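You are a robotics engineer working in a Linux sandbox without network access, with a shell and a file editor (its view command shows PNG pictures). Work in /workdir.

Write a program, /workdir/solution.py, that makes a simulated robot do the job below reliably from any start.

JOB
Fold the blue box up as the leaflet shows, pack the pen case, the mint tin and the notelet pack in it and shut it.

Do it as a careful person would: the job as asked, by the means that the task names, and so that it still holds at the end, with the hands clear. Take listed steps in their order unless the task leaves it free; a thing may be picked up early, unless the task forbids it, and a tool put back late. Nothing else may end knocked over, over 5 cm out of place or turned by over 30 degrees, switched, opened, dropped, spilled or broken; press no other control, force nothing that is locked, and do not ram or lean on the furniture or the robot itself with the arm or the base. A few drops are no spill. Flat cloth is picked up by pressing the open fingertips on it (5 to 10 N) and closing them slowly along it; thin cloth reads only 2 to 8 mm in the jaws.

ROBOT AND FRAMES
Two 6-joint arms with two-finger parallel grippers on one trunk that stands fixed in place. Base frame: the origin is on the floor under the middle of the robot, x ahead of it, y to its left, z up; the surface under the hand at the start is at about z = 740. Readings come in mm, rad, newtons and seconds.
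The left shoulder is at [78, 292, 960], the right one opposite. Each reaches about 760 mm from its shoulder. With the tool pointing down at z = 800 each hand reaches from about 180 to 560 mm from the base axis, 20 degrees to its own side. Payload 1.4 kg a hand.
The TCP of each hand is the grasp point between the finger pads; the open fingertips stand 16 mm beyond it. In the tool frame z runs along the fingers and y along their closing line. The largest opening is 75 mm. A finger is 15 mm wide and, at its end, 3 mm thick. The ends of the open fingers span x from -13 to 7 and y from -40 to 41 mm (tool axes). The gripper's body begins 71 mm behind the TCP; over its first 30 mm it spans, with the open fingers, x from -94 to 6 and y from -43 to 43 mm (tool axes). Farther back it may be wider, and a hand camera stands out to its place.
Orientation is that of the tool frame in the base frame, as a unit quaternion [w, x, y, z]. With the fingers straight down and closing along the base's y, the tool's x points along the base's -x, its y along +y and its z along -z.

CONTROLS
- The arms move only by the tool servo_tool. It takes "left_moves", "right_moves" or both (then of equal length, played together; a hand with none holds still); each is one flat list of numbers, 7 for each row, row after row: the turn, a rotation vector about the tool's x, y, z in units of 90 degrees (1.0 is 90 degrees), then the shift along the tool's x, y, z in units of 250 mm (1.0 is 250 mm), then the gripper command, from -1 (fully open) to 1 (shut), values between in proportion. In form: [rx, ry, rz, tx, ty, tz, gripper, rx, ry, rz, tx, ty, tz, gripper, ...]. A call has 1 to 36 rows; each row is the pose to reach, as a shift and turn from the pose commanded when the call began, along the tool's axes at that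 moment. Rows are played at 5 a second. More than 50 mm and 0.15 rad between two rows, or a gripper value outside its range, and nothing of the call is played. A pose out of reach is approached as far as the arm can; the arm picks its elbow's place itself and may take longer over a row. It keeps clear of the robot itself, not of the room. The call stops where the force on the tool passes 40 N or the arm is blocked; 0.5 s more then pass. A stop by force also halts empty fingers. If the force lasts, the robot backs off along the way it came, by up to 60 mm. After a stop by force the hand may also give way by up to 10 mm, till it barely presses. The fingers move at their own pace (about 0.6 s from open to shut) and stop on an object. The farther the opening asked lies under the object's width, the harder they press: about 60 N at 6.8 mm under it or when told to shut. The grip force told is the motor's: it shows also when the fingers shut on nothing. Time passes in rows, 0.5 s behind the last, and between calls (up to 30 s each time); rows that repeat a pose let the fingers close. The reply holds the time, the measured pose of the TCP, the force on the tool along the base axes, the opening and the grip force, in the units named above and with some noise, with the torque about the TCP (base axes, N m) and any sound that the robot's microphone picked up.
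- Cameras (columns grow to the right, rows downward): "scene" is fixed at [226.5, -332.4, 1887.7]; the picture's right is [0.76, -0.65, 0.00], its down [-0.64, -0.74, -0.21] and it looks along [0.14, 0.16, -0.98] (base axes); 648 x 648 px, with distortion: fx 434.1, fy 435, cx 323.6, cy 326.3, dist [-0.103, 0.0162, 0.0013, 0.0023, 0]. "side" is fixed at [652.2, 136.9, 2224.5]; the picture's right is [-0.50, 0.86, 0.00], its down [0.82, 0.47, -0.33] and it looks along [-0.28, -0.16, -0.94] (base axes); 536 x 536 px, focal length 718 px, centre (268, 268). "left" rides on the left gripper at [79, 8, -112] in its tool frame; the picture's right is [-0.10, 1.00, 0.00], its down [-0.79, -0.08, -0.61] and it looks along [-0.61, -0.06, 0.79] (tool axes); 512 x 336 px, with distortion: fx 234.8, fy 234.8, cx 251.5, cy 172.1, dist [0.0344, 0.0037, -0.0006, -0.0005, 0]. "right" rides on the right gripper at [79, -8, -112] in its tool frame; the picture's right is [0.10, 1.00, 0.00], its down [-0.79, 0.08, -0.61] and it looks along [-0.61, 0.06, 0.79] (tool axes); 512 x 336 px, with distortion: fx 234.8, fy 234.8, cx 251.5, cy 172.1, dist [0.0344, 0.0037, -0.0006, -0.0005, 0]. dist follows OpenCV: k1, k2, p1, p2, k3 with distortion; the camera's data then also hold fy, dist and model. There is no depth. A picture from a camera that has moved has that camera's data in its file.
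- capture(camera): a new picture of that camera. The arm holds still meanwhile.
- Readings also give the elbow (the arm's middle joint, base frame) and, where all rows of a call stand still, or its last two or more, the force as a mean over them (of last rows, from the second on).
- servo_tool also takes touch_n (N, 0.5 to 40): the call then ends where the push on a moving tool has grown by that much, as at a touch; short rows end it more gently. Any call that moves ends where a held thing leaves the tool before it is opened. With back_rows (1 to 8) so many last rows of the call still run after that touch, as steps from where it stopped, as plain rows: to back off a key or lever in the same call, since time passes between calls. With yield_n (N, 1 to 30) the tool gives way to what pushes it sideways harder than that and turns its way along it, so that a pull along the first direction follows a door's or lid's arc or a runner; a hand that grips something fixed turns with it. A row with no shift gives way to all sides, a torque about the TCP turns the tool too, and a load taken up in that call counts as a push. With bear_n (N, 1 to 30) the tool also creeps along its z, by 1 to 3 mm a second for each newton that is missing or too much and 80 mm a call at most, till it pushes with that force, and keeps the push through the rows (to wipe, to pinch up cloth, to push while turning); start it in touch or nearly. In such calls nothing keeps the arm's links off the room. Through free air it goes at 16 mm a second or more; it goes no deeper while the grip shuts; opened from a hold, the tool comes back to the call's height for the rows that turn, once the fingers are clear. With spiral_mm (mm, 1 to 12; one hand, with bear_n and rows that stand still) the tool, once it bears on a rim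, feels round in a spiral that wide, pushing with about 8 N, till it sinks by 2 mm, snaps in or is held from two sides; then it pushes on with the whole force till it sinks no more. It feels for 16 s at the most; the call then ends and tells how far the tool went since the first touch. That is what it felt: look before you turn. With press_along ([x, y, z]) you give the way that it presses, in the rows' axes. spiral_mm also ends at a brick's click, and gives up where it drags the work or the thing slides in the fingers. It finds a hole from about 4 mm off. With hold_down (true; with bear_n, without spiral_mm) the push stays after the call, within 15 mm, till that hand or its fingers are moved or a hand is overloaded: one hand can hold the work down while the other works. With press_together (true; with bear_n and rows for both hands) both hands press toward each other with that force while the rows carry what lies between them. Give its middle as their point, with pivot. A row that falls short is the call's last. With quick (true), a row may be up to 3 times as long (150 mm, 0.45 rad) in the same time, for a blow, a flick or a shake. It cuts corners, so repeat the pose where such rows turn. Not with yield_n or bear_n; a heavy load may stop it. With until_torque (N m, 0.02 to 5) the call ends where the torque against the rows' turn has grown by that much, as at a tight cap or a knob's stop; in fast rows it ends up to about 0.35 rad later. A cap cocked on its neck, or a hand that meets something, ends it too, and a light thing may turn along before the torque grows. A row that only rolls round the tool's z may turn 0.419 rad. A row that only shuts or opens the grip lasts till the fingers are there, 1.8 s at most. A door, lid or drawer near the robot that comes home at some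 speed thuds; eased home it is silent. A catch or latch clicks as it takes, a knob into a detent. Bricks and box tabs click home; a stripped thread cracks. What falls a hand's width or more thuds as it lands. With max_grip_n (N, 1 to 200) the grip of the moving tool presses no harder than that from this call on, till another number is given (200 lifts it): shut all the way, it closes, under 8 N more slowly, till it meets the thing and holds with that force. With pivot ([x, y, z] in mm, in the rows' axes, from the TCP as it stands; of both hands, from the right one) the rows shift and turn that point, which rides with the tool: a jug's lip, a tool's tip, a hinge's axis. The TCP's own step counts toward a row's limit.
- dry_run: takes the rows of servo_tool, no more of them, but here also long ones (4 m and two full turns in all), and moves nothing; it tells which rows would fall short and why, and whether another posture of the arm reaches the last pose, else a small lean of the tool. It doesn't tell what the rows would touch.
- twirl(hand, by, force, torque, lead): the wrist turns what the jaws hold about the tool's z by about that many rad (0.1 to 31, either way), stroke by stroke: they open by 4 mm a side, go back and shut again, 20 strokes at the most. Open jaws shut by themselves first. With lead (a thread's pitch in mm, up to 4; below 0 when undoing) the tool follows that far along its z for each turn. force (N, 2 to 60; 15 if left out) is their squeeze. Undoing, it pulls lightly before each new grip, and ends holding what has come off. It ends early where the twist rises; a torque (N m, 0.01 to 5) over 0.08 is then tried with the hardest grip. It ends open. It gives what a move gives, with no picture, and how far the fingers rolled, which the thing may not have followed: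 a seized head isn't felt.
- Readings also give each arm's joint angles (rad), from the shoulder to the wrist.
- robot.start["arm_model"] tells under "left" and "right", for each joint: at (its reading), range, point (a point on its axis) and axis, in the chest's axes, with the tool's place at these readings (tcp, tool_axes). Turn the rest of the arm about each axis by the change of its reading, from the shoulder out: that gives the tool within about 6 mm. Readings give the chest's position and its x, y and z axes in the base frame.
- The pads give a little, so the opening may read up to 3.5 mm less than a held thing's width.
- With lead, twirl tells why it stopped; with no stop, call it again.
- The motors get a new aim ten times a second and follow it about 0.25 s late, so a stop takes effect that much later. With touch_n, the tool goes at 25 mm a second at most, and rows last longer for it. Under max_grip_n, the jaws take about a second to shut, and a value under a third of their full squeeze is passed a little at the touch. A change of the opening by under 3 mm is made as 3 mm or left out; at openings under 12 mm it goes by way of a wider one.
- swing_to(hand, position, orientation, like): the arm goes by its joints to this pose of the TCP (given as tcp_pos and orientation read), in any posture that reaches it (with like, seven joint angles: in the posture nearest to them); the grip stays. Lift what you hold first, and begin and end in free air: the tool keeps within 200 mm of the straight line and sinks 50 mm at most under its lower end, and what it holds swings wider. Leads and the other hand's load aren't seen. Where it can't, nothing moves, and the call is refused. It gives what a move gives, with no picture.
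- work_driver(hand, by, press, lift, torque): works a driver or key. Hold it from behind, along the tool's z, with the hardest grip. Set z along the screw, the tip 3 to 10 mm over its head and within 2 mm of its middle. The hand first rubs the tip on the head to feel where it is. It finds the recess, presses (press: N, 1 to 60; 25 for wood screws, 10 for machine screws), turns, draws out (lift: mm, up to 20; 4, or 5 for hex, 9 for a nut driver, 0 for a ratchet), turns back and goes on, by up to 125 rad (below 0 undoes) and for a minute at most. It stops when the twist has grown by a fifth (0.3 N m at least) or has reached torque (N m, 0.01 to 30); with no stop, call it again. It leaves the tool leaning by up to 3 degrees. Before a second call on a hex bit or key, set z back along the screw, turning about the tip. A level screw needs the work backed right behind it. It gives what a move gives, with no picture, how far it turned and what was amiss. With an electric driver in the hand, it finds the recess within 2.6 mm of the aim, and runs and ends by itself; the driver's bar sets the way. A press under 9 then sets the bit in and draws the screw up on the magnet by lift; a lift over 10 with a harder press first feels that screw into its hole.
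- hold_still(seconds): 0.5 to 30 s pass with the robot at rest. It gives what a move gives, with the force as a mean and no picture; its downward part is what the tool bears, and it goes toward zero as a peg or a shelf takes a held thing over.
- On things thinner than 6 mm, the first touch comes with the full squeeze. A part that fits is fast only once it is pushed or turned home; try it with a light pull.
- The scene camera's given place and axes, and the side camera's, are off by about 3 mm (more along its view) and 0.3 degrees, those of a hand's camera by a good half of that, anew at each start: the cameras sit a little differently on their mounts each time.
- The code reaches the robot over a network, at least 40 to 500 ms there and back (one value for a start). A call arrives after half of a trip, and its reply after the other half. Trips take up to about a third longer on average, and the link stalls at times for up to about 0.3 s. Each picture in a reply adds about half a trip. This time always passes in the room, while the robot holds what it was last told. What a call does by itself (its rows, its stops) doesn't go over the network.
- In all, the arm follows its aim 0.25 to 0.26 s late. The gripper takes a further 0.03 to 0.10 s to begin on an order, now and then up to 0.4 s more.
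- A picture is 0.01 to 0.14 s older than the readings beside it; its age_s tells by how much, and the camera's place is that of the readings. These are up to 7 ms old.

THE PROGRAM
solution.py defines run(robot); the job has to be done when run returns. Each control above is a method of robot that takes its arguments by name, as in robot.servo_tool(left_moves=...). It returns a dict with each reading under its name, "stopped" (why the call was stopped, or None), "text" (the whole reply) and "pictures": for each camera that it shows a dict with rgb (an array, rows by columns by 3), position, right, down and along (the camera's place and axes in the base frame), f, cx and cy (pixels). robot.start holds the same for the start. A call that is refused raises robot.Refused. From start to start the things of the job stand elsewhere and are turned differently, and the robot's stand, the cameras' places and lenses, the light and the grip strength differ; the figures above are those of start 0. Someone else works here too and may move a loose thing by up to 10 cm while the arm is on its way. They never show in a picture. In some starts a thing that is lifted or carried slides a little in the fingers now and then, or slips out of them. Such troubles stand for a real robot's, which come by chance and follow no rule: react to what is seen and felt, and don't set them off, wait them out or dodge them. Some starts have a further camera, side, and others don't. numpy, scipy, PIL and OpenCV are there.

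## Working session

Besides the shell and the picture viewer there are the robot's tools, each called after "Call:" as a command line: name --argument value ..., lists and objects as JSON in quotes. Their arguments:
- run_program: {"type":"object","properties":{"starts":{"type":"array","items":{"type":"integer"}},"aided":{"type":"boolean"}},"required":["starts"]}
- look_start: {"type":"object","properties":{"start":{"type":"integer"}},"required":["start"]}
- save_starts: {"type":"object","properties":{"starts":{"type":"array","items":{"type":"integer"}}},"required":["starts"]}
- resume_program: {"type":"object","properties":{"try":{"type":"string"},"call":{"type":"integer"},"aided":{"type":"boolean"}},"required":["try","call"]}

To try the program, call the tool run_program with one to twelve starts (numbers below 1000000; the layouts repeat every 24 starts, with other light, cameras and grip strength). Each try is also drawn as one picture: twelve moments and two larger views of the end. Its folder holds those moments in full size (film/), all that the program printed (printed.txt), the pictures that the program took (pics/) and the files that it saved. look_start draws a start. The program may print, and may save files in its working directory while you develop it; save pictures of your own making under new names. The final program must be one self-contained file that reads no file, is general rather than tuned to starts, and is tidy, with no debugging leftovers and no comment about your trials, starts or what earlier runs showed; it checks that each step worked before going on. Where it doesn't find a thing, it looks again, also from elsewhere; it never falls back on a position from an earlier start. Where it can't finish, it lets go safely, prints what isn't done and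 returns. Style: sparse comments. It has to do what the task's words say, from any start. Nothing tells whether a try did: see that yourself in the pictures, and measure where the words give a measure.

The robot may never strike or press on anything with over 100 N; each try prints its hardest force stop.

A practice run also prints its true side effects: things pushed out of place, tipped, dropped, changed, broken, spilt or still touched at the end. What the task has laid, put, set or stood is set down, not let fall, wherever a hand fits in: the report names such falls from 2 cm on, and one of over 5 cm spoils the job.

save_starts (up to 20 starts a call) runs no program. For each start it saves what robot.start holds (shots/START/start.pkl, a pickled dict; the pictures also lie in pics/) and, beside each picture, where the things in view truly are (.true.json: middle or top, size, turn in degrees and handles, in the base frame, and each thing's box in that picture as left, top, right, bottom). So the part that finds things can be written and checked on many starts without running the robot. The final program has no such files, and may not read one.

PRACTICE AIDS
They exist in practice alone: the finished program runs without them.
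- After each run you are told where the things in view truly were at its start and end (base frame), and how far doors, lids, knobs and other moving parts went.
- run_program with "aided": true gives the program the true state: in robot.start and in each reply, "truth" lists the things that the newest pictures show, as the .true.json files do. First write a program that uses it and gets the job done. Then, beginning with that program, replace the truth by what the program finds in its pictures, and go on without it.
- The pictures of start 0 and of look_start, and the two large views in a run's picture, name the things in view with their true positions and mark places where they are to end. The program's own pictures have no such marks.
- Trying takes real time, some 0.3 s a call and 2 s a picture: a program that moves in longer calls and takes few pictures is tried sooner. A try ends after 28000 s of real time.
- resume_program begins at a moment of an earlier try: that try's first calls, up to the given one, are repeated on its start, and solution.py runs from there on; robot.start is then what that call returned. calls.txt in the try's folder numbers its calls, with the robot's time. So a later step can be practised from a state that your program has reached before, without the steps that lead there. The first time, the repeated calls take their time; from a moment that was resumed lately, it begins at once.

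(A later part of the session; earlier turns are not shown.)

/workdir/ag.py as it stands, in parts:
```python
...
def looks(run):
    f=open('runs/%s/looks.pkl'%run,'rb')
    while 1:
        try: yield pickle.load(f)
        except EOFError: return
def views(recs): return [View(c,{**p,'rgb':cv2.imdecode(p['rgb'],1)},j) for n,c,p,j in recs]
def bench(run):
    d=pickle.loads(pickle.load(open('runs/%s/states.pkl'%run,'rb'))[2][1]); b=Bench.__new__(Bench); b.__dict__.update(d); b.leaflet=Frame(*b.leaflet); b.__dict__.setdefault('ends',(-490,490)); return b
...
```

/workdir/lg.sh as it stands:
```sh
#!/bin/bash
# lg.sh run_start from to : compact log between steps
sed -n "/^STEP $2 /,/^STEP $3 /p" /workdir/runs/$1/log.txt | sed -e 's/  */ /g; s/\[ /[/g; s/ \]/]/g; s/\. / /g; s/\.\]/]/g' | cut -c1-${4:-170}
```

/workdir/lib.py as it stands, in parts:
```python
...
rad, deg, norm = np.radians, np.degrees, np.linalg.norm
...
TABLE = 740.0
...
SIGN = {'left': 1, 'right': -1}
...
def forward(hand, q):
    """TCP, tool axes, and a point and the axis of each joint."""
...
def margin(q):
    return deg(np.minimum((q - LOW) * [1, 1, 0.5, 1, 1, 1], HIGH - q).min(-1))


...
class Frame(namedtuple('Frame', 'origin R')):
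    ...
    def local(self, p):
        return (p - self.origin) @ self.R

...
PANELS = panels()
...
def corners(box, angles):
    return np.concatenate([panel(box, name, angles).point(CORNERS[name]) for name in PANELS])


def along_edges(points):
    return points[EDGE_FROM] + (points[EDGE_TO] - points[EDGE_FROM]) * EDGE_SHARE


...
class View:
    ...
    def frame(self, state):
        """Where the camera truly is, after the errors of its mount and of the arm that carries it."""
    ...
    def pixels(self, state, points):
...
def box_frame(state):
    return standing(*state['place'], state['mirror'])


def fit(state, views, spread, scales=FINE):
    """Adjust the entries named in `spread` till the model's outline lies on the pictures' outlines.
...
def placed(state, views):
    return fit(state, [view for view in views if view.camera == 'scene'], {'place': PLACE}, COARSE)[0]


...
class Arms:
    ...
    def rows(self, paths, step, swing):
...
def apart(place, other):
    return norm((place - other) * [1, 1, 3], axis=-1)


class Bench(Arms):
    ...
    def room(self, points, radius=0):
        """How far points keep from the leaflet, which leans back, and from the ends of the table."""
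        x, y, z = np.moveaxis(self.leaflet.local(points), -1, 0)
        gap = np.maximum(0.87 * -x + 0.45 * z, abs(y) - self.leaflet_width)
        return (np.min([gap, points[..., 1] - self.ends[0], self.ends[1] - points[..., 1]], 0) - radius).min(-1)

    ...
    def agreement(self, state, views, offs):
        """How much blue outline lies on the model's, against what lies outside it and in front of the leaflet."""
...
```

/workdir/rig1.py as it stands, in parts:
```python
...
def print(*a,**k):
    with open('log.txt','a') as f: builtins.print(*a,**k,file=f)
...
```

```bash
cd /workdir && for d in runs/065_start*; do r=$(basename $d); echo == $r; ./lg.sh $r 12 13 | grep -E "raise_front|FAILED|!!" | cut -c1-150 | head -12 | sed -n '2,9p'; done
```

```text
== 065_start48
 312 raise_front l at [8.6 -89.7 62] lag [-1.4 5.3 4.6] F [3 -4 2] w 39.7 1
 313 raise_front l at [8.3 -91.3 56.8] lag [-1.7 3.4 9.4] F [-3 0 7] w 24.2 0
 314 raise_front l at [10.7 -101.6 51.8] lag [0.7 -5.2 4.1] F [0 0 3] w 12.4 0
 315 raise_front l at [10 -99.6 47.8] lag [0 -3.2 0.1] F [1 -1 2] w 2.5 51
 316 raise_front l at [11 -137.9 12] lag [1 -2.6 -8.4] F [1 -2 9] w 2.5 51
 318 raise_front l at [11.6 -130.1 24.9] lag [1.6 -0.9 -6.9] F [-2 0 0] w 40.3 0
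 319 raise_front l at [11.6 -130.1 103.2] lag [1.6 -0.9 -8.6] F [-1 0 -1] w 40.3 0
== 065_start49
 399 raise_front l at [8.6 -92.7 63.3] lag [-1.4 2.3 5.9] F [3 -4 2] w 40.6 1
 400 raise_front l at [7.8 -91 55.7] lag [-2.2 3.7 8.3] F [-1 -1 5] w 23.9 1
 401 raise_front l at [9.2 -103.5 50.1] lag [-0.8 -7 2.3] F [-2 1 2] w 12.0 0
 402 raise_front l at [8.7 -103.3 48.5] lag [-1.3 -6.8 0.7] F [1 -1 2] w 2.5 49
 403 raise_front l at [9.2 -135.8 17.4] lag [-0.8 -0.5 -3] F [1 -3 11] w 2.6 49
 405 raise_front l at [10.9 -129 26.8] lag [0.9 0.2 -5] F [-3 1 0] w 40.4 0
 406 raise_front l at [11 -130.3 105.6] lag [1 -1.1 -6.2] F [-1 1 -3] w 40.4 0
== 065_start50
 368 raise_front l at [9.7 -89.8 63] lag [-0.3 5.3 5.6] F [5 -6 2] w 39.6 0
 369 raise_front l at [7.5 -91.9 57.6] lag [-2.5 2.8 10.2] F [2 -3 5] w 24.4 0
 370 raise_front l at [8.7 -101.7 52.5] lag [-1.3 -5.2 4.8] F [1 -2 2] w 11.8 1
 371 raise_front l at [8.9 -98.2 46.1] lag [-1.1 -1.7 -1.6] F [3 -1 2] w 2.4 55
 372 raise_front l at [10.5 -97.7 41.6] lag [0.5 37.6 21.2] F [5 4 27] w 2.8 55
FAILED 372 its top does not bend ['raise_front']
 !! 375 ['right hand out of reach, approached as far as the arm can: row 4 (row 4: the arm would meet the other arm; short by 5.0 mm and 0.017 rad)']
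 !! 377 ['right hand out of reach, approached as far as the arm can: row 1 (row 1: the arm would meet the other arm; short by 24.0 mm and 0.0 rad)']
== 065_start52
 331 raise_front l at [9.2 -89.2 64.1] lag [-0.8 5.9 6.7] F [5 -6 4] w 39.8 0
 332 raise_front l at [7.6 -89.6 57.9] lag [-2.4 5.1 10.5] F [0 0 5] w 23.8 1
 333 raise_front l at [9.1 -100.8 52.5] lag [-0.9 -4.3 4.8] F [0 -1 3] w 12.2 0
 334 raise_front l at [9.7 -101.3 48.3] lag [-0.3 -4.8 0.6] F [3 -2 3] w 2.5 51
 335 raise_front l at [10.8 -136.2 13.2] lag [0.8 -0.9 -7.2] F [-2 -3 9] w 2.4 51
 337 raise_front l at [10.7 -130.9 25.7] lag [0.7 -1.7 -6.1] F [-1 1 0] w 40.3 0
 338 raise_front l at [11.4 -131.3 103.5] lag [1.4 -2.1 -8.4] F [0 0 -2] w 40.3 0
== 065_start54
 291 raise_front l at [6.9 -89.9 63.4] lag [-3.1 5.2 6] F [3 -4 2] w 40.1 0
 292 raise_front l at [6 -90.6 57.5] lag [-4 4.1 10.1] F [0 0 6] w 24.6 1
 293 raise_front l at [10.9 -102.3 46.6] lag [0.9 -5.8 -1.2] F [0 -1 0] w 12.3 0
 294 raise_front l at [10.5 -98.5 47.5] lag [0.5 -2.1 -0.3] F [1 0 1] w 2.5 47
 295 raise_front l at [11.1 -138.4 13.3] lag [1.1 -3.1 -7.1] F [-2 -1 7] w 2.3 46
 297 raise_front l at [11.9 -129.5 28.5] lag [1.9 -0.3 -3.4] F [-1 1 0] w 40.4 0
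 298 raise_front l at [12 -130.4 107.8] lag [2 -1.1 -4] F [-1 1 -2] w 40.4 0
== 065_start56
 326 raise_front l at [9.1 -89.2 63.7] lag [-0.9 5.9 6.3] F [3 -5 1] w 40.2 1
 327 raise_front l at [7.9 -89.8 57.4] lag [-2.1 4.9 10] F [-2 1 3] w 24.6 1
 328 raise_front l at [9.8 -102.5 48.6] lag [-0.2 -6 0.9] F [0 0 2] w 12.2 0
 329 raise_front l at [9.8 -102.6 48.6] lag [-0.2 -6.1 0.9] F [2 -3 3] w 2.4 47
 330 raise_front l at [9.8 -140.4 8.8] lag [-0.2 -5.1 -11.6] F [2 -3 5] w 2.5 48
 332 raise_front l at [10.8 -128.7 29.6] lag [0.8 0.5 -2.2] F [-2 1 -1] w 40.4 0
 333 raise_front l at [10 -129 107.9] lag [-0 0.2 -4] F [1 -1 -2] w 40.4 0
== 065_start57
 !! 331 ['stopped in row 6 (right hand): the force on the tool passed its limit at 40 N (the readings are from after the stop); the commanded pose is 
FAILED 331 stopped in row 6 (right hand): the force on the tool passed its limit at 40 N (the readings are from after the stop); the commanded pose is
 355 raise_front r at [8.6 -208.9 14.2] lag [-1.4 -0.9 2.2] F [0 0 1] w 40.0 0
 356 raise_front r at [7.3 -92.7 63.5] lag [-2.7 2.3 6] F [6 -5 2] w 40.1 1
 357 raise_front r at [6.1 -90.2 58.6] lag [-3.9 4.5 11.2] F [-3 0 6] w 23.8 0
 358 raise_front r at [8 -102.2 52.5] lag [-2 -5.8 4.7] F [1 0 1] w 12.1 0
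 359 raise_front r at [8.5 -100.6 49.5] lag [-1.5 -4.1 1.7] F [1 -2 4] w 2.6 48
 360 raise_front r at [8.5 -135.6 13.3] lag [-1.5 -0.3 -7.1] F [1 -3 9] w 2.4 47
== 065_start58
 342 raise_front r at [7.5 -88.7 63.6] lag [-2.5 6.3 6.2] F [3 -3 2] w 40.6 0
 343 raise_front r at [6.6 -91 56] lag [-3.4 3.7 8.6] F [-1 -2 4] w 23.8 1
 344 raise_front r at [6.9 -101.1 51.5] lag [-3.1 -4.6 3.8] F [1 0 2] w 12.1 0
 345 raise_front r at [7.9 -101 46.8] lag [-2.1 -4.5 -1] F [0 0 4] w 2.3 48
 346 raise_front r at [8.8 -138.2 12.5] lag [-1.2 -2.9 -7.9] F [-1 -3 7] w 2.3 47
 348 raise_front r at [10.3 -129.7 25.6] lag [0.3 -0.5 -6.2] F [-1 1 -1] w 40.2 0
 349 raise_front r at [11.3 -131.9 103.8] lag [1.3 -2.7 -8] F [0 0 -2] w 40.2 0
== 065_start60
 373 raise_front l at [9.3 -90.5 62.7] lag [-0.7 4.6 5.3] F [2 -4 1] w 40.0 1
 374 raise_front l at [7.4 -90.6 57.1] lag [-2.6 4.1 9.7] F [-2 -1 5] w 24.4 0
 375 raise_front l at [8 -101.7 52.2] lag [-2 -5.2 4.5] F [-2 0 2] w 11.8 0
 376 raise_front l at [9.2 -101.5 48.3] lag [-0.8 -5 0.6] F [1 -1 2] w 2.2 54
 377 raise_front l at [9 -139.2 14.6] lag [-1 -3.9 -5.8] F [-1 1 8] w 2.2 55
 379 raise_front l at [11.7 -130.3 23.7] lag [1.7 -1.1 -8.2] F [-2 1 0] w 40.3 0
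 380 raise_front l at [11.5 -131.2 103.4] lag [1.5 -2 -8.5] F [1 -1 -2] w 40.3 0
== 065_start63
 336 raise_front l at [9.7 -91.9 62.4] lag [-0.3 3.1 5] F [6 -6 3] w 40.3 1
 337 raise_front l at [7.3 -92.5 56.8] lag [-2.7 2.2 9.3] F [0 0 4] w 24.6 0
 338 raise_front l at [8.5 -100.9 54] lag [-1.5 -4.4 6.2] F [-1 -1 2] w 12.6 0
 339 raise_front l at [7.3 -100.8 47.7] lag [-2.7 -4.3 -0] F [-2 0 3] w 2.5 43
 340 raise_front l at [8.3 -139.4 10.3] lag [-1.7 -4.1 -10.1] F [3 -4 10] w 2.5 42
 342 raise_front l at [11.5 -129.6 22.4] lag [1.5 -0.4 -9.4] F [-2 1 0] w 40.3 0
 343 raise_front l at [10.3 -128.9 102.3] lag [0.3 0.4 -9.5] F [0 1 -2] w 40.3 0
== 065_start67
 316 raise_front l at [9.6 -89.9 61.5] lag [-0.4 5.1 4.1] F [3 -5 0] w 40.3 0
 317 raise_front l at [8.5 -91 57.1] lag [-1.5 3.7 9.7] F [-2 0 6] w 24.7 1
 318 raise_front l at [10.1 -103.4 46] lag [0.1 -6.9 -1.8] F [1 -1 1] w 11.7 0
 319 raise_front l at [10.1 -100.8 46.1] lag [0.1 -4.4 -1.7] F [1 -1 0] w 2.5 50
 320 raise_front l at [10.4 -138.1 14.8] lag [0.4 -2.9 -5.6] F [-1 -2 8] w 2.5 50
 322 raise_front l at [12.1 -129.6 28.1] lag [2.1 -0.4 -3.8] F [-1 1 0] w 40.3 0
 323 raise_front l at [10.5 -129.8 106.8] lag [0.5 -0.6 -5] F [1 0 -2] w 40.3 0
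== 065_start92
 278 raise_front l at [7.6 -89.9 62.9] lag [-2.4 5.2 5.4] F [3 -4 -1] w 40.1 0
 279 raise_front l at [7.2 -91.5 55.3] lag [-2.8 3.2 7.8] F [0 -2 5] w 24.6 1
 280 raise_front l at [8.4 -99.5 51.3] lag [-1.6 -3.1 3.6] F [1 -2 2] w 12.1 0
 281 raise_front l at [9.2 -101.3 47.3] lag [-0.8 -4.9 -0.5] F [-1 0 4] w 2.4 52
 282 raise_front l at [10.2 -136.8 17.2] lag [0.2 -1.5 -3.2] F [0 -2 11] w 2.5 53
 284 raise_front l at [10.9 -130.7 26.4] lag [0.9 -1.5 -5.5] F [-2 1 -2] w 40.3 0
 285 raise_front l at [11.7 -130.7 105.8] lag [1.7 -1.5 -6] F [1 -1 -2] w 40.3 0
```

```bash
cd /workdir; cat mk.sh lg.sh
```

```text
#!/bin/bash
# usage: mk.sh 'STOP=10;TRACE=(15,)'
cd /workdir; cat p1.py p2.py p3.py p4.py p5.py > lib.py; (cat lib.py; echo; echo "STOP=None;RESUME=None;TRACE=();NORETRY=99"; echo "$1"; cat dv.py) > solution.py
#!/bin/bash
# lg.sh run_start from to : compact log between steps
sed -n "/^STEP $2 /,/^STEP $3 /p" /workdir/runs/$1/log.txt | sed -e 's/  */ /g; s/\[ /[/g; s/ \]/]/g; s/\. / /g; s/\.\]/]/g' | cut -c1-${4:-170}
```

```bash
cd /workdir && ./lg.sh 065_start57 1 5 | head -60; echo ....; ./lg.sh 065_start57 12 13 | head -30; echo ...; ./lg.sh 065_start57 19 23 | head -70
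```

```text
STEP 1 find the things call 37 t 75 real 140
 item 38 pen case scene 0 [357.7 -405.5] 154.6 e 5.3
 item 39 mint tin scene 0 [465 358.8] 0.0 e 4.0
 item 40 notelet pack scene 0 [477.2 276.4] 97.1 e 2.6
 plan [390 10 176] [440 120 158] edge 255.0 leaflet [695.3 -60.7] 250.0
STEP 2 set the pen case aside call 40 t 75 real 168
STEP 3 set the mint tin aside call 40 t 75 real 168
 item 42 mint tin left 0 [466.2 363.8] 0.0 e 1.5
 43 pick l at [82.6 499.1 33.2] lag [-2.9 -0.6 4.2] F [1 0 2] w 70.0 0
 44 pick l at [85.7 498.7 12.4] lag [0.3 -1.1 7.4] F [-3 1 4] w 69.9 0
FAILED 44 the fingers do not get round the mint tin ['make_room', 'pick']
 look 0.98 54 [484.3 142.9 187.7]
 item 55 mint tin scene 0 [516.2 380] 0.0 e 1.5
STEP 4 set the notelet pack aside call 55 t 107 real 219
 item 57 notelet pack left 0 [478.3 279.6] 98.1 e 1.9
 58 pick l at [58.3 418.4 34.7] lag [-4.4 0.5 5.7] F [3 1 1] w 75.0 0
 59 pick l at [64.2 417.6 4.8] lag [1.5 -0.2 -0.2] F [2 1 1] w 75.0 0
 60 pinch l at [64.3 418 3] lag [1.6 0.1 -2] F [3 -1 2] w 49.5 31
 61 pick l at [69.1 417.2 15.9] lag [6.4 -0.6 -9.1] F [-1 0 -3] w 49.5 31
 look 0.97 64 [484.3 142.6 187.7]
 item 64 notelet pack left 20 [341 403.3] 6.7 e 4.6
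 65 put l at [217 516.2 24.4] lag [1.4 1 -0.6] F [-1 1 -1] w 49.5 31
 66 put l at [213.5 516.2 6.9] lag [-2 1.1 2.9] F [-3 1 0] w 49.5 32
 67 put l at [213.8 515.1 6.4] lag [-1.7 -0 2.4] F [1 0 0] w 62.6 0
 68 put l at [215.3 513.3 72.3] lag [-0.3 -1.9 -1.7] F [-3 2 -2] w 62.6 0
 item 70 notelet pack left 0 [342.5 400] 0.0 e 1.0
STEP 5 fold a side up call 70 t 132 real 267
....
STEP 12 fold the front wall up call 318 t 581 real 1041
 look 0.94 322 [396.4 14.7 174.7] s+~86
 324 hold_down l at [6.8 55.6 13.1] lag [-3.2 0.6 2.1] F [1 1 1] w 0.0 16
 325 hold_down l at [9.7 59.3 2.4] lag [-0.3 4.3 -0.6] F [3 2 24] w 0.0 16
 look 0.92 328 [397.8 12.8 174.7]
 330 raise_front r at [9.6 -209.7 14.2] lag [-0.4 -1.7 2.2] F [3 2 1] w 40.0 0
 !! 331 ['stopped in row 6 (right hand): the force on the tool passed its limit at 40 N (the readings are from after the stop); the commanded pose is now the me']
FAILED 331 stopped in row 6 (right hand): the force on the tool passed its limit at 40 N (the readings are from after the stop); the commanded pose is now the measured on
 look 0.97 341 [398.7 11.8 174.9]
 look 0.94 347 [398.7 12.3 174.7] inner~17
 349 hold_down l at [8.8 54.7 14] lag [-1.2 -0.3 3] F [1 0 3] w 0.0 10
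 350 hold_down l at [13.3 59.5 1] lag [3.3 4.5 -2] F [1 1 23] w 0.0 10
 look 0.92 353 [399.2 11.6 174.8]
 355 raise_front r at [8.6 -208.9 14.2] lag [-1.4 -0.9 2.2] F [0 0 1] w 40.0 0
 356 raise_front r at [7.3 -92.7 63.5] lag [-2.7 2.3 6] F [6 -5 2] w 40.1 1
 357 raise_front r at [6.1 -90.2 58.6] lag [-3.9 4.5 11.2] F [-3 0 6] w 23.8 0
 358 raise_front r at [8 -102.2 52.5] lag [-2 -5.8 4.7] F [1 0 1] w 12.1 0
 359 raise_front r at [8.5 -100.6 49.5] lag [-1.5 -4.1 1.7] F [1 -2 4] w 2.6 48
 360 raise_front r at [8.5 -135.6 13.3] lag [-1.5 -0.3 -7.1] F [1 -3 9] w 2.4 47
 362 raise_front r at [11.6 -131.9 22.7] lag [1.6 -2.6 -9.1] F [-2 0 -1] w 40.5 0
 363 raise_front r at [11.3 -131.9 101.5] lag [1.3 -2.6 -10.3] F [1 -1 -1] w 40.5 0
STEP 13 fold the inner wall down call 363 t 667 real 1200
...
STEP 19 pack the pen case call 486 t 902 real 1703
 item 488 pen case right 0 [360.3 -409.5] 153.4 e 2.4
 489 pick r at [32.3 -289.8 32.5] lag [-2.5 2.8 3.5] F [1 1 2] w 64.6 0
 490 pick r at [35.2 -293.1 5.8] lag [0.4 -0.5 0.8] F [0 0 0] w 64.6 0
 491 pinch r at [36.6 -293.1 4.1] lag [1.8 -0.4 -0.9] F [-1 1 0] w 38.6 31
 492 pick r at [39.1 -293.9 18.8] lag [4.3 -1.2 -6.2] F [1 0 -1] w 38.6 30
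 look 0.96 495 [391.2 115.8 179.7]
 item 495 pen case right 68 [395 -157.5] 0.0 e 1.0
 496 put r at [0.5 -36.7 34.1] lag [-0.9 1.7 2.1] F [-1 0 1] w 38.6 30
 497 put r at [1.4 -38.6 8.4] lag [-0 -0.2 1.4] F [0 0 1] w 38.6 31
 498 put r at [1.5 -39.2 8.2] lag [0.1 -0.8 1.2] F [0 0 1] w 51.7 0
 499 put r at [3.8 -39.9 71.3] lag [2.4 -1.5 -5.7] F [1 -1 -2] w 51.7 0
 item 501 pen case right 0 [392.5 -155] 0.0 e 1.0
STEP 20 pack the mint tin call 501 t 923 real 1744
 item 504 mint tin left 0 [512.3 386.3] 3.8 e 1.7
 505 pick l at [-127.6 501.9 34.4] lag [-3.6 0.5 3.8] F [0 0 1] w 70.0 0
 506 pick l at [-123.2 501.7 7.3] lag [0.8 0.3 0.7] F [1 0 2] w 70.0 0
 507 pinch l at [-121.5 502 6.1] lag [2.5 0.7 -0.5] F [1 0 1] w 44.5 31
 508 pick l at [-117.5 500.8 18.1] lag [6.5 -0.6 -8.5] F [-1 0 -3] w 44.5 31
 look 0.85 511 [389.2 116.4 180.2]
 item 511 mint tin left 68 [435 -62.5] 0.0 e 34.0
 512 put l at [-43.7 33.3 35.8] lag [-1.7 2.3 2.2] F [0 0 1] w 44.5 31
 513 put l at [-44.3 29.9 13.3] lag [-2.3 -1.1 4.7] F [2 2 2] w 44.5 31
 514 put l at [-43.4 30.3 10.5] lag [-1.4 -0.7 1.9] F [2 2 1] w 57.5 0
 515 put l at [-41 33.8 71.6] lag [1 2.8 -7.1] F [1 2 -1] w 57.5 0
 item 517 mint tin left 0 [435 -103.8] 90.0 e 6.5
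FAILED 517 the mint tin does not lie where it should ['pack', 'put']
 look 0.97 527 [392.2 116.6 179.8]
 item 528 mint tin scene 0 [433.8 -92.5] 90.0 e 1.5
 item 530 mint tin right 0 [433.8 -87.5] 90.0 e 4.0
 531 pick r at [-43.1 31.1 30.9] lag [-1.5 2.1 1.9] F [-1 1 2] w 69.5 0
 532 pick r at [-40.9 28.6 6.9] lag [0.7 -0.4 1.9] F [1 -1 0] w 69.5 0
 533 pinch r at [-40.6 29.2 7] lag [1.1 0.2 2] F [0 1 2] w 44.4 31
 534 pick r at [-36.9 26.7 17.6] lag [4.8 -2.3 -7.4] F [0 -1 -2] w 44.4 32
 look 0.97 537 [390.7 116.1 179.9] s-~93
 item 537 mint tin right 68 [433.8 -108.8] 0.0 e 31.5
 538 put r at [-41.9 30.6 34] lag [0.1 -0.4 2] F [-2 3 0] w 44.4 31
 539 put r at [-42.3 30.7 7.5] lag [-0.3 -0.3 0.5] F [0 1 0] w 44.4 32
 540 put r at [-42.2 31.9 7] lag [-0.2 0.9 -0] F [-1 0 1] w 57.5 0
 541 put r at [-40.4 29.6 68.5] lag [1.6 -1.4 -8.5] F [-2 0 -2] w 57.5 0
 item 543 mint tin right 0 [433.8 -86.2] 90.0 e 1.5
STEP 21 pack the notelet pack call 543 t 1002 real 1883
 item 546 notelet pack left 0 [340 400] 0.0 e 1.0
 547 pick l at [46.9 518.7 31.2] lag [-3.1 2.5 1.7] F [1 1 1] w 75.0 0
 548 pick l at [50.4 517.4 4.6] lag [0.4 1.2 -0.8] F [0 0 1] w 75.0 0
 549 pinch l at [50.4 517.2 4.4] lag [0.4 1 -1.1] F [0 1 2] w 49.5 31
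 550 pick l at [56 515.3 19.1] lag [6 -0.9 -6.4] F [0 1 -3] w 49.5 31
 look 0.89 553 [392.5 116.9 179.4] w+~92
 item 553 notelet pack left 68 [348.8 -90] 90.0 e 6.0
 554 put l at [41.9 41.1 34.7] lag [0.3 0.8 2.2] F [0 0 0] w 49.5 31
 555 put l at [42.9 40.7 11.2] lag [1.3 0.4 3.7] F [2 2 2] w 49.5 31
 556 put l at [42.1 39.7 11.3] lag [0.5 -0.6 3.8] F [0 -1 1] w 62.4 0
 557 put l at [41.9 40.7 72.1] lag [0.4 0.4 -5.4] F [-2 -3 -1] w 62.4 0
 item 559 notelet pack left 0 [350 -88.8] 90.0 e 1.5
STEP 22 check the contents call 559 t 1032 real 1931
 item 561 pen case scene 0 [387.8 -157.2] 1.3 e 6.6
 item 562 mint tin scene 0 [433.8 -88.8] 90.0 e 1.5
 item 563 notelet pack scene 0 [348.8 -80] 90.0 e 1.5
STEP 23 shut the lid call 563 t 1037 real 1943
```

```bash
cd /workdir && ./lg.sh 065_start60 9 11 | head -70; ls runs/065_start57/pics | sed -n '1,400p' | awk -F_ '$1>=325 && $1<=345' | tr '\n' ' '
```

```text
STEP 9 fold an ear in call 269 t 450 real 830
 look 0.92 275 [410 15.8 171.4] e--~-14
 277 hold_down r at [10.3 118.6 13.7] lag [0.3 -1.4 2.7] F [2 1 2] w 0.0 3
 278 hold_down r at [12 120.8 2.1] lag [2 0.8 -0.9] F [-1 -1 16] w 0.0 3
 look 0.96 281 [411.4 14.5 171.6] e+-~-4
 283 straddle l at [99.8 -118.3 34.9] lag [-0.3 -0.1 2.9] F [-1 -1 2] w 57.0 0
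 284 straddle l at [99.5 -117.5 24.2] lag [-0.6 0.7 0.2] F [-2 -1 1] w 57.0 0
 285 pinch l at [86.5 -118.1 22.1] lag [4 -3.8 -1.9] F [-4 1 0] w 17.4 0
 287 crease l at [81.5 -59.6 21.7] lag [-1 2.8 -2.3] F [3 -1 0] w 2.2 29
 289 crease l at [65 -87.8 21.7] lag [-2.5 1.8 -2.3] F [-2 0 0] w 26.3 0
 290 crease l at [70.7 -88.2 78.2] lag [3.2 1.4 -5.8] F [2 -2 -1] w 26.3 0
 look 0.97 292 [410 15.2 172.2] e+-~88
STEP 10 fold an ear in call 292 t 490 real 906
 look 0.64 295 [410 15.2 172.2]
FAILED 295 the box does not look as it should ['fold_ear', 'crease', 'straddle', 'approach', 'look']
 look 0.96 305 [409.7 13.6 172.6]
 look 0.92 308 [407.6 14.6 172.2]
 310 hold_down r at [9.3 119 15.2] lag [-0.7 -1 4.2] F [0 0 2] w 0.0 32
 311 hold_down r at [10.9 121.9 2.6] lag [0.9 1.9 -0.4] F [1 -1 13] w 0.0 31
 look 0.55 314 [407.6 14.6 172.2]
FAILED 314 the box does not look as it should ['fold_ear', 'crease', 'straddle', 'approach', 'look']
 look 0.96 324 [410.3 10.9 172.8]
 look 0.92 327 [407.4 12.1 172.3]
 329 hold_down r at [10.2 118.9 13.6] lag [0.2 -1.1 2.6] F [-1 1 3] w 0.0 32
 330 hold_down r at [11.4 122 1.9] lag [1.4 2 -1.1] F [0 0 16] w 0.0 31
 look 0.84 333 [410.5 10.4 172.7]
 335 straddle l at [-109.1 -130.1 37.3] lag [-1.8 -1 5.3] F [1 -1 1] w 57.0 0
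 336 straddle l at [-107.5 -129.8 24.1] lag [-0.2 -0.7 0.1] F [-4 1 0] w 57.0 0
 337 pinch l at [-76.5 -126.4 19] lag [0 -1.7 -5] F [-5 -1 0] w 2.6 27
 338 crease l at [-75.8 -51.6 18.3] lag [0.7 0.3 -5.7] F [7 -5 0] w 2.2 28
 340 crease l at [-53 -88.4 18] lag [2.6 1.7 -6] F [-2 2 0] w 26.3 0
 341 crease l at [-52.5 -88.1 75.4] lag [3.1 2.1 -8.6] F [-5 3 0] w 26.3 0
 look 0.90 343 [411.8 10.5 172.5] e--~87
STEP 11 lift the front wall call 343 t 588 real 1088
328_right.json 328_right.png 329_scene.json 329_scene.png 334_right.json 334_right.png 335_scene.json 335_scene.png 344_right.json 344_right.png 345_scene.json 345_scene.png 
```

```bash
cd /workdir && cat ag.py | head -50; ls runs/065_start60/pics | grep png | awk -F_ '$1>=290 && $1<=336' | tr '\n' ' '
```

```text
import pickle,sys,glob,numpy as np,cv2
import lib
from lib import *
np.set_printoptions(precision=1,suppress=True,linewidth=200)
def looks(run):
    f=open('runs/%s/looks.pkl'%run,'rb')
    while 1:
        try: yield pickle.load(f)
        except EOFError: return
def views(recs): return [View(c,{**p,'rgb':cv2.imdecode(p['rgb'],1)},j) for n,c,p,j in recs]
def bench(run):
    d=pickle.loads(pickle.load(open('runs/%s/states.pkl'%run,'rb'))[2][1]); b=Bench.__new__(Bench); b.__dict__.update(d); b.leaflet=Frame(*b.leaflet); b.__dict__.setdefault('ends',(-490,490)); return b
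def counts(b,state,vs,offs):
    out=[]
    for view,off in zip(vs,offs):
        eye,R=view.frame(state); rays=view.rays@R.T
        spots=eye+rays*(eye[2]-TABLE)/(-rays[:,2:]).clip(0.01)
        ok=b.room(spots[:,None])>0
        places=along_edges(view.frame(state).local(corners(box_frame(state),state)))
        pix=places[:,:2]/places[:,2:].clip(20)*view.focal+view.centre+60
        mask=drawn(pix,np.array(view.blue.shape)+120,places[:,2]>20)
        ins=sample(mask,view.rays[:,:2]*view.focal+view.centre+60)>0
        out.append(((off<4).sum(),(ok&(off>=4)&ins).sum(),(ok&(off>=4)&~ins).sum()))
    return np.array(out)
if __name__=='__main__':
  rng=np.random.default_rng(0)
  for run in sys.argv[1:]:
    b=bench(run); L=list(looks(run))
    for n,st,sp,recs,t in L[:1]+L[2::3]:
        vs=views(recs); s,offs=fit(st,vs,sp); c=counts(b,s,vs,offs); line='%s %d ok %.2f %.2f %s |'%(run[-7:],n,b.agreement(s,vs,offs),c[:,0].sum()/(c[:,[0,2]].sum()+8),c.ravel())
        for k in range(2):
            a=rng.uniform(0,6.28); d=rng.uniform(30,100)
            s2,offs=fit({**st,'place':st['place']+[d*np.cos(a),d*np.sin(a),rng.normal()*8]},vs,sp); c=counts(b,s2,vs,offs)
            line+=' e%.0f %.2f %.2f;'%(norm((s2['place']-s['place'])*[1,1,3]),b.agreement(s2,vs,offs),c[:,0].sum()/(c[:,[0,2]].sum()+8))
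        print(line)
297_right.png 298_scene.png 303_right.png 304_scene.png 309_left.png 310_scene.png 320_left.png 321_scene.png 323_left.png 324_scene.png 332_scene.png 334_scene.png 336_right.png 
```

```bash
cd /workdir && cat > ag2.py <<'E'
import sys
from ag import *
run=sys.argv[1]; b=bench(run); rows=[]
for n,st,sp,recs,t in looks(run):
    if str(n) not in sys.argv[2:]: continue
    vs=views(recs); s,offs=fit(placed(st,vs),vs,sp); print(n,b.agreement(s,vs,offs),s['place'],{k:round(s[k]) for k in PANELS if k in s})
    ims=[]
    for v,off in zip(vs,offs):
        im=np.uint8(v.rgb).copy()
        for p in v.pixels(s,along_edges(corners(box_frame(s),s))):
            if p[0]>0: cv2.circle(im,tuple(int(x) for x in p),0,(255,255,0),-1)
        eye,R=v.frame(s); px=v.pixels(s,eye+100*v.rays@R.T)
        for p,o in zip(px,off): cv2.circle(im,tuple(int(x) for x in p),1,(0,255,0) if abs(o)<4 else (255,0,0) if o>0 else (255,0,255),-1)
        if v.camera=='scene': im=im[100:436,60:572]
        ims.append(im)
    rows.append(np.hstack(ims))
cv2.imwrite('v/ag2.png',np.vstack(rows)[...,::-1])
E
python3 ag2.py 065_start60 295 314 333
```

```text
295 0.640625 [409.3  17.7 172.4] {('side', 1): 88, ('ear', 1, 1): 88, ('ear', 1, -1): 88, ('side', -1): 91, ('ear', -1, 1): 88, ('ear', -1, -1): -13}
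314 0.5477707006369427 [409.7  15.  172.6] {('side', 1): 88, ('ear', 1, 1): 88, ('ear', 1, -1): 88, ('side', -1): 90, ('ear', -1, 1): 88, ('ear', -1, -1): -13}
333 0.8385416666666666 [410.5  10.4 172.7] {('side', 1): 88, ('ear', 1, 1): 88, ('ear', 1, -1): 88, ('side', -1): 90, ('ear', -1, 1): 88, ('ear', -1, -1): -14}
```

View /workdir/v/ag2.png

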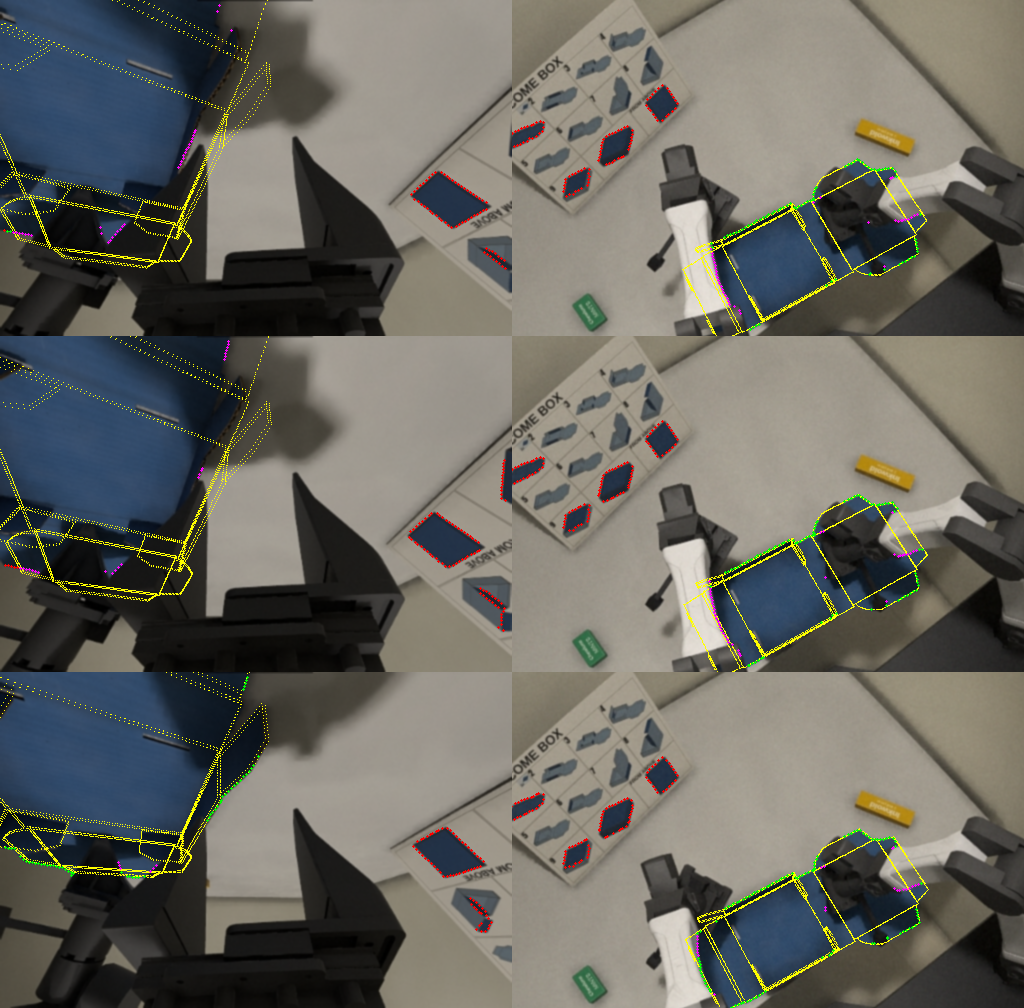

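```bash
cd /workdir && grep calib runs/065_start60/log.txt; python3 - <<'E'
from ag import *
for n,st,sp,recs,t in looks('065_start60'):
    if n in (281,292,295,314,333,343):
        for m,c,p,j in recs:
            if c in SIGN:
                P,R=forward(c,j)[:2]
                print(n,c,deg(j),'margin',margin(j),'cam in tool',(np.array(p['position'])-P)@R,np.array(p['along'])@R*100,p.get('age_s'))
E
sed -n '300,316p' runs/065_start60/calls.txt | cut -c1-200
```

```text
  calib [ -0.4  -0.1  -1.1  -3.8  -1.6   0.5 -17.4   0.4   2.7] [-0.3  0.4 -0.4  2.   1.7  1.5  6.9 -1.3  4.1]
281 left [ 26.2  18.1 115.4  48.  102.8  76.3] margin 39.99245410013147 cam in tool [  79.9    8.  -111.3] [-60.9  -5.8  79.1] 0.028
292 left [ 30.7  26.7 105.7  41.4  96.2  23.1] margin 38.817890620113275 cam in tool [  79.     8.3 -111.6] [-60.9  -5.9  79.1] 0.043
295 left [ 20.8  69.1  29.   79.2  83.1 -47.3] margin 0.458366236104659 cam in tool [  79.7    7.7 -108.7] [-60.4  -6.3  79.4] 0.054
314 left [ 20.5  66.7  33.2  77.5  83.1 -47.1] margin 2.5496621883321624 cam in tool [  78.9    7.6 -112.8] [-60.9  -6.   79.1] 0.05
333 left [ 15.9  48.   69.8  47.3  68.8 -48.3] margin 20.855663742761966 cam in tool [  79.2    8.  -111.7] [-61.  -6.  79.] 0.054
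343 left [ 28.1  35.5  95.4  24.8 100.5  15.1] margin 33.661270463935864 cam in tool [  79.3    7.7 -111.7] [-60.9  -5.9  79.1] 0.052
300 506.1 s servo_tool
301 509.1 s servo_tool
302 511.4 s servo_tool
303 511.5 s capture
304 513.9 s servo_tool
305 514.0 s capture
306 521.8 s servo_tool
307 521.9 s capture
308 522.1 s capture
309 523.3 s servo_tool
310 524.5 s servo_tool
311 526.1 s servo_tool
312 529.6 s servo_tool
313 529.7 s capture
314 529.8 s capture
315 531.8 s servo_tool
316 533.4 s servo_tool
```

```bash
cd /workdir && cat > ag3.py <<'E'
import sys
from ag import *
from multiprocessing import Pool
def one(run):
    b=bench(run); out=[]
    for n,st,sp,recs,t in looks(run):
        if len(recs)!=2 or recs[0][1] not in SIGN: continue
        vs=views(recs); s,offs=fit(placed(st,vs),vs,sp); j=recs[0][3]
        e=k=0
        for view,off in zip(vs,offs):
            eye,R=view.frame(s); rays=view.rays@R.T
            spots=eye+rays*(eye[2]-TABLE)/(-rays[:,2:]).clip(0.01)
            e+=sum(abs(off)<4); k+=sum((off>=4)&(b.room(spots[:,None])>0)&(b.leaflet.local(spots)[:,0]<0))
        o=offs[0]
        out.append((run[-2:],n,recs[0][1][0],round(deg(j[2])),int(sum(abs(o)<4)),int(sum((abs(o)>=4)&(abs(o)<30))),round(b.agreement(s,vs,offs),2),round(e/(e+k+8),2),round(apart(s['place'],placed(st,vs)['place']),1),round(st['arm',recs[0][1]][6])))
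    return out
if __name__=='__main__':
    cv2.setNumThreads(1)
    R=sum(Pool(4).map(one,[d[5:] for d in sorted(glob.glob('runs/065*'))]),[])
    pickle.dump(R,open('ag3.pkl','wb'))
    print(len(R),'run n hand elbow inliers near old new shift base')
    for r in R:
        if r[3]<48 or r[6]<0.75 or r[8]>9: print(*r)
E
OMP_NUM_THREADS=1 timeout 560 python3 ag3.py
```

```text
655 run n hand elbow inliers near old new shift base
48 174 r 28 88 18 0.96 0.96 0.5 -6
50 579 r 84 121 11 0.96 0.96 14.4 -3
52 453 r 85 129 20 0.97 0.97 10.1 19
54 150 r 47 103 18 0.82 0.91 0.9 -10
54 163 r 47 108 8 0.85 0.94 1.2 -10
54 411 r 88 89 76 0.89 0.96 9.3 -10
56 528 l 103 86 17 0.72 0.9 1.6 -4
58 386 r 125 47 23 0.74 0.95 1.8 18
58 461 l 91 116 48 0.9 0.96 10.6 6
60 206 r 77 95 27 0.8 0.87 12.6 7
60 295 l 29 2 14 0.64 0.69 0.3 -17
60 314 l 33 0 20 0.55 0.64 0.3 -17
67 98 r 92 81 11 0.95 0.95 11.8 23
67 430 r 86 112 40 0.95 0.96 13.5 23
92 399 r 87 109 33 0.89 0.96 13.0 0
```

```bash
cd /workdir && cat ed.py; awk 'length>120{print FILENAME":"FNR": "length": "$0}' p1.py p2.py p3.py p4.py p5.py; python3 -m pyflakes lib.py 2>&1 | head
```

```text
def sub(f,a,b,n=1):
    s=open(f).read(); assert s.count(a)>=1 and (n==0 or s.count(a)==n),(f,a[:60],s.count(a)); open(f,'w').write(s.replace(a,b))
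def meth(f,name,new):
    import re
    s=open(f).read(); m=re.search(r'^( *)def %s\(.*?(?=\n+(?:\1def |\1@|class |def |# ---|[A-Z_]+ = )|\Z)'%name,s,re.S|re.M); assert m,name
    open(f,'w').write((s[:m.start()]+new.strip('\n')+s[m.end():]).rstrip('\n')+'\n')
p2.py:26: 123:         table['side', s] = 'base', (s * 96.5, 0), -s * Y, piece((96.5, -88.3), (144.5, -88.3), (144.5, 88.3), (96.5, 88.3))
p2.py:61: 123:                 samples += [(first + face + k, first + face + (k - 1) % n, t, first) for t in np.linspace(0, 1, count + 1)]
p2.py:231: 121:         _, share, _, cell = cv2.minMaxLoc(cv2.filter2D(score, -1, template / mask.sum(), borderType=cv2.BORDER_CONSTANT))
p2.py:267: 127:         footprint = np.all([cv2.remap(np.float32(tinted > least), layer, None, cv2.INTER_LINEAR) > 0.5 for layer in layers], 0)
p2.py:284: 121:     points = MAP[(cv2.morphologyEx(ink, cv2.MORPH_OPEN, np.ones((5, 5))) > 0) & (MAP[..., 0] > blank[:, 0].mean() + 100)]
p2.py:287: 126:     R = max((turn(Z, a) for a in range(-35, 36)), key=lambda R: (np.bincount(np.int32(points @ R[:, 0] / 8 + 99)) ** 2).sum())
p3.py:36: 125:                 self.heed(self.robot.swing_to(hand=hand, position=p.tolist(), like=np.insert(self.sent[hand], 2, 0).tolist(),
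p3.py:67: 121:                             norm(b.point - a.point - a.R @ (b.at - a.at)) / step, deg(norm(rotvec(a.R.T @ b.R))) / swing)
p3.py:212: 126:     aim = item.aim([0, 0, 5 + abs(tilt) / 3 + (lean / 22) ** 2 + away], turn(Z, flip) @ turn(X, tilt) @ tool(X, lean), 0, TIP)
p4.py:38: 143:         return np.min([gap for aim in aims for gap in (aim.ease(hand), self.room(aim.bulk(), BULK[:, 3] + WRIST_MOTOR) / 2, own_side(aim) / 2)]
p4.py:49: 128:         tops = [item.point(balls_of(name)[:, :3] + [0, y, ITEM_HEIGHT]) for name, item in self.items.items() for y in (-20, 20)]
p4.py:50: 125:         leaflet = [(0.5 * up, y, 0.87 * up) for up in range(0, 301, 30) for y in np.linspace(-1, 1, 16) * self.leaflet_width]
p4.py:79: 131:         for retreat, hand in product((self.let_go, self.rise, self.park), sorted(SIGN, key=lambda hand: -self.aim[hand].point[2])):
p4.py:122: 126:                              for place in (self.state['place'], search_box(self.state, views))), key=partial(likeness, views))
p4.py:191: 128:         return np.maximum(*[self.ease(hand, on_item(*grasp, flip, item), on_item(*grasp, flip, item, 70)) for flip in (0, 180)])
p4.py:239: 125:         self.go(hand, *[pose(spot(self.box), height).but(-slid) for height in (away, min(away, 24))], step=18, carrying=True)
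p5.py:58: 125:                                   for lean in (15, 25, 33, 40) for v in (0, -45, 45) for hand in SIGN for camera in (1, -1)],
p5.py:132: 135:             self.go(hand, rock(7, self.width(hand) - 2, press).but(width=0), rock(33, self.width(hand) - 10, 0.8 * press).but(width=0),
p5.py:137: 129:                 self.go(hand, rock(33, held, 10).but(width=0), rock(30, 75, 10), rock(28, 75, height=3), rock(10, 75, height=30))
p5.py:155: 123:         ways = [(hand, partial(side_crease, s, camera, v)) for s in self.open_sides for v in (0, -30, 30, -60, 60, -75, 75)
p5.py:159: 137:                 tip(crease(self.box), 19 + 2j, tilt, 70, HIND_FINGER, push) for tilt, push in ((5, 0), (4, 5 - 28j), (-38, 0))], least=4)
p5.py:192: 124:                     hand, pose = self.choose(ways, lambda pose: [pose(self.at(p), away=a) for p in places for a in (0, 70)])
p5.py:289: 122:         """Push the wall up against the ears, roll its inner part down over them, and stroke its tabs into their slots."""
p5.py:322: 129:         hand, pose = self.choose([(self.front, partial(press, camera)) for camera in (-1, 1)], lambda pose: [pose(self.box, 51)])
p5.py:402: 129:         self.go(front, stop(-93 + 22j, 0, 18), stop(-93 + 22j, 0, 18), stop(-93 + 40j, 10, 20), stop(-93 + 42j, 50, 20), step=10)
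p5.py:410: 129:         self.go(back, under_lid(self.box, 90, 45, 110, -40), behind(125 + 110j), behind(115 + 30j), behind(96 + 30j, 1), step=20)
p5.py:411: 121:         self.move({front: [astride(self.box, 68, 108, 25, 27, 4)], back: [behind(95 + 30j, 3)]}, step=5, swing=4, rest=2)
p5.py:437: 121:                 *[('fold a wing in', partial(self.fold_wing, s)) for s in (1, -1)], ('fold the flap in', self.fold_flap),
python3.13: No module named pyflakes
```

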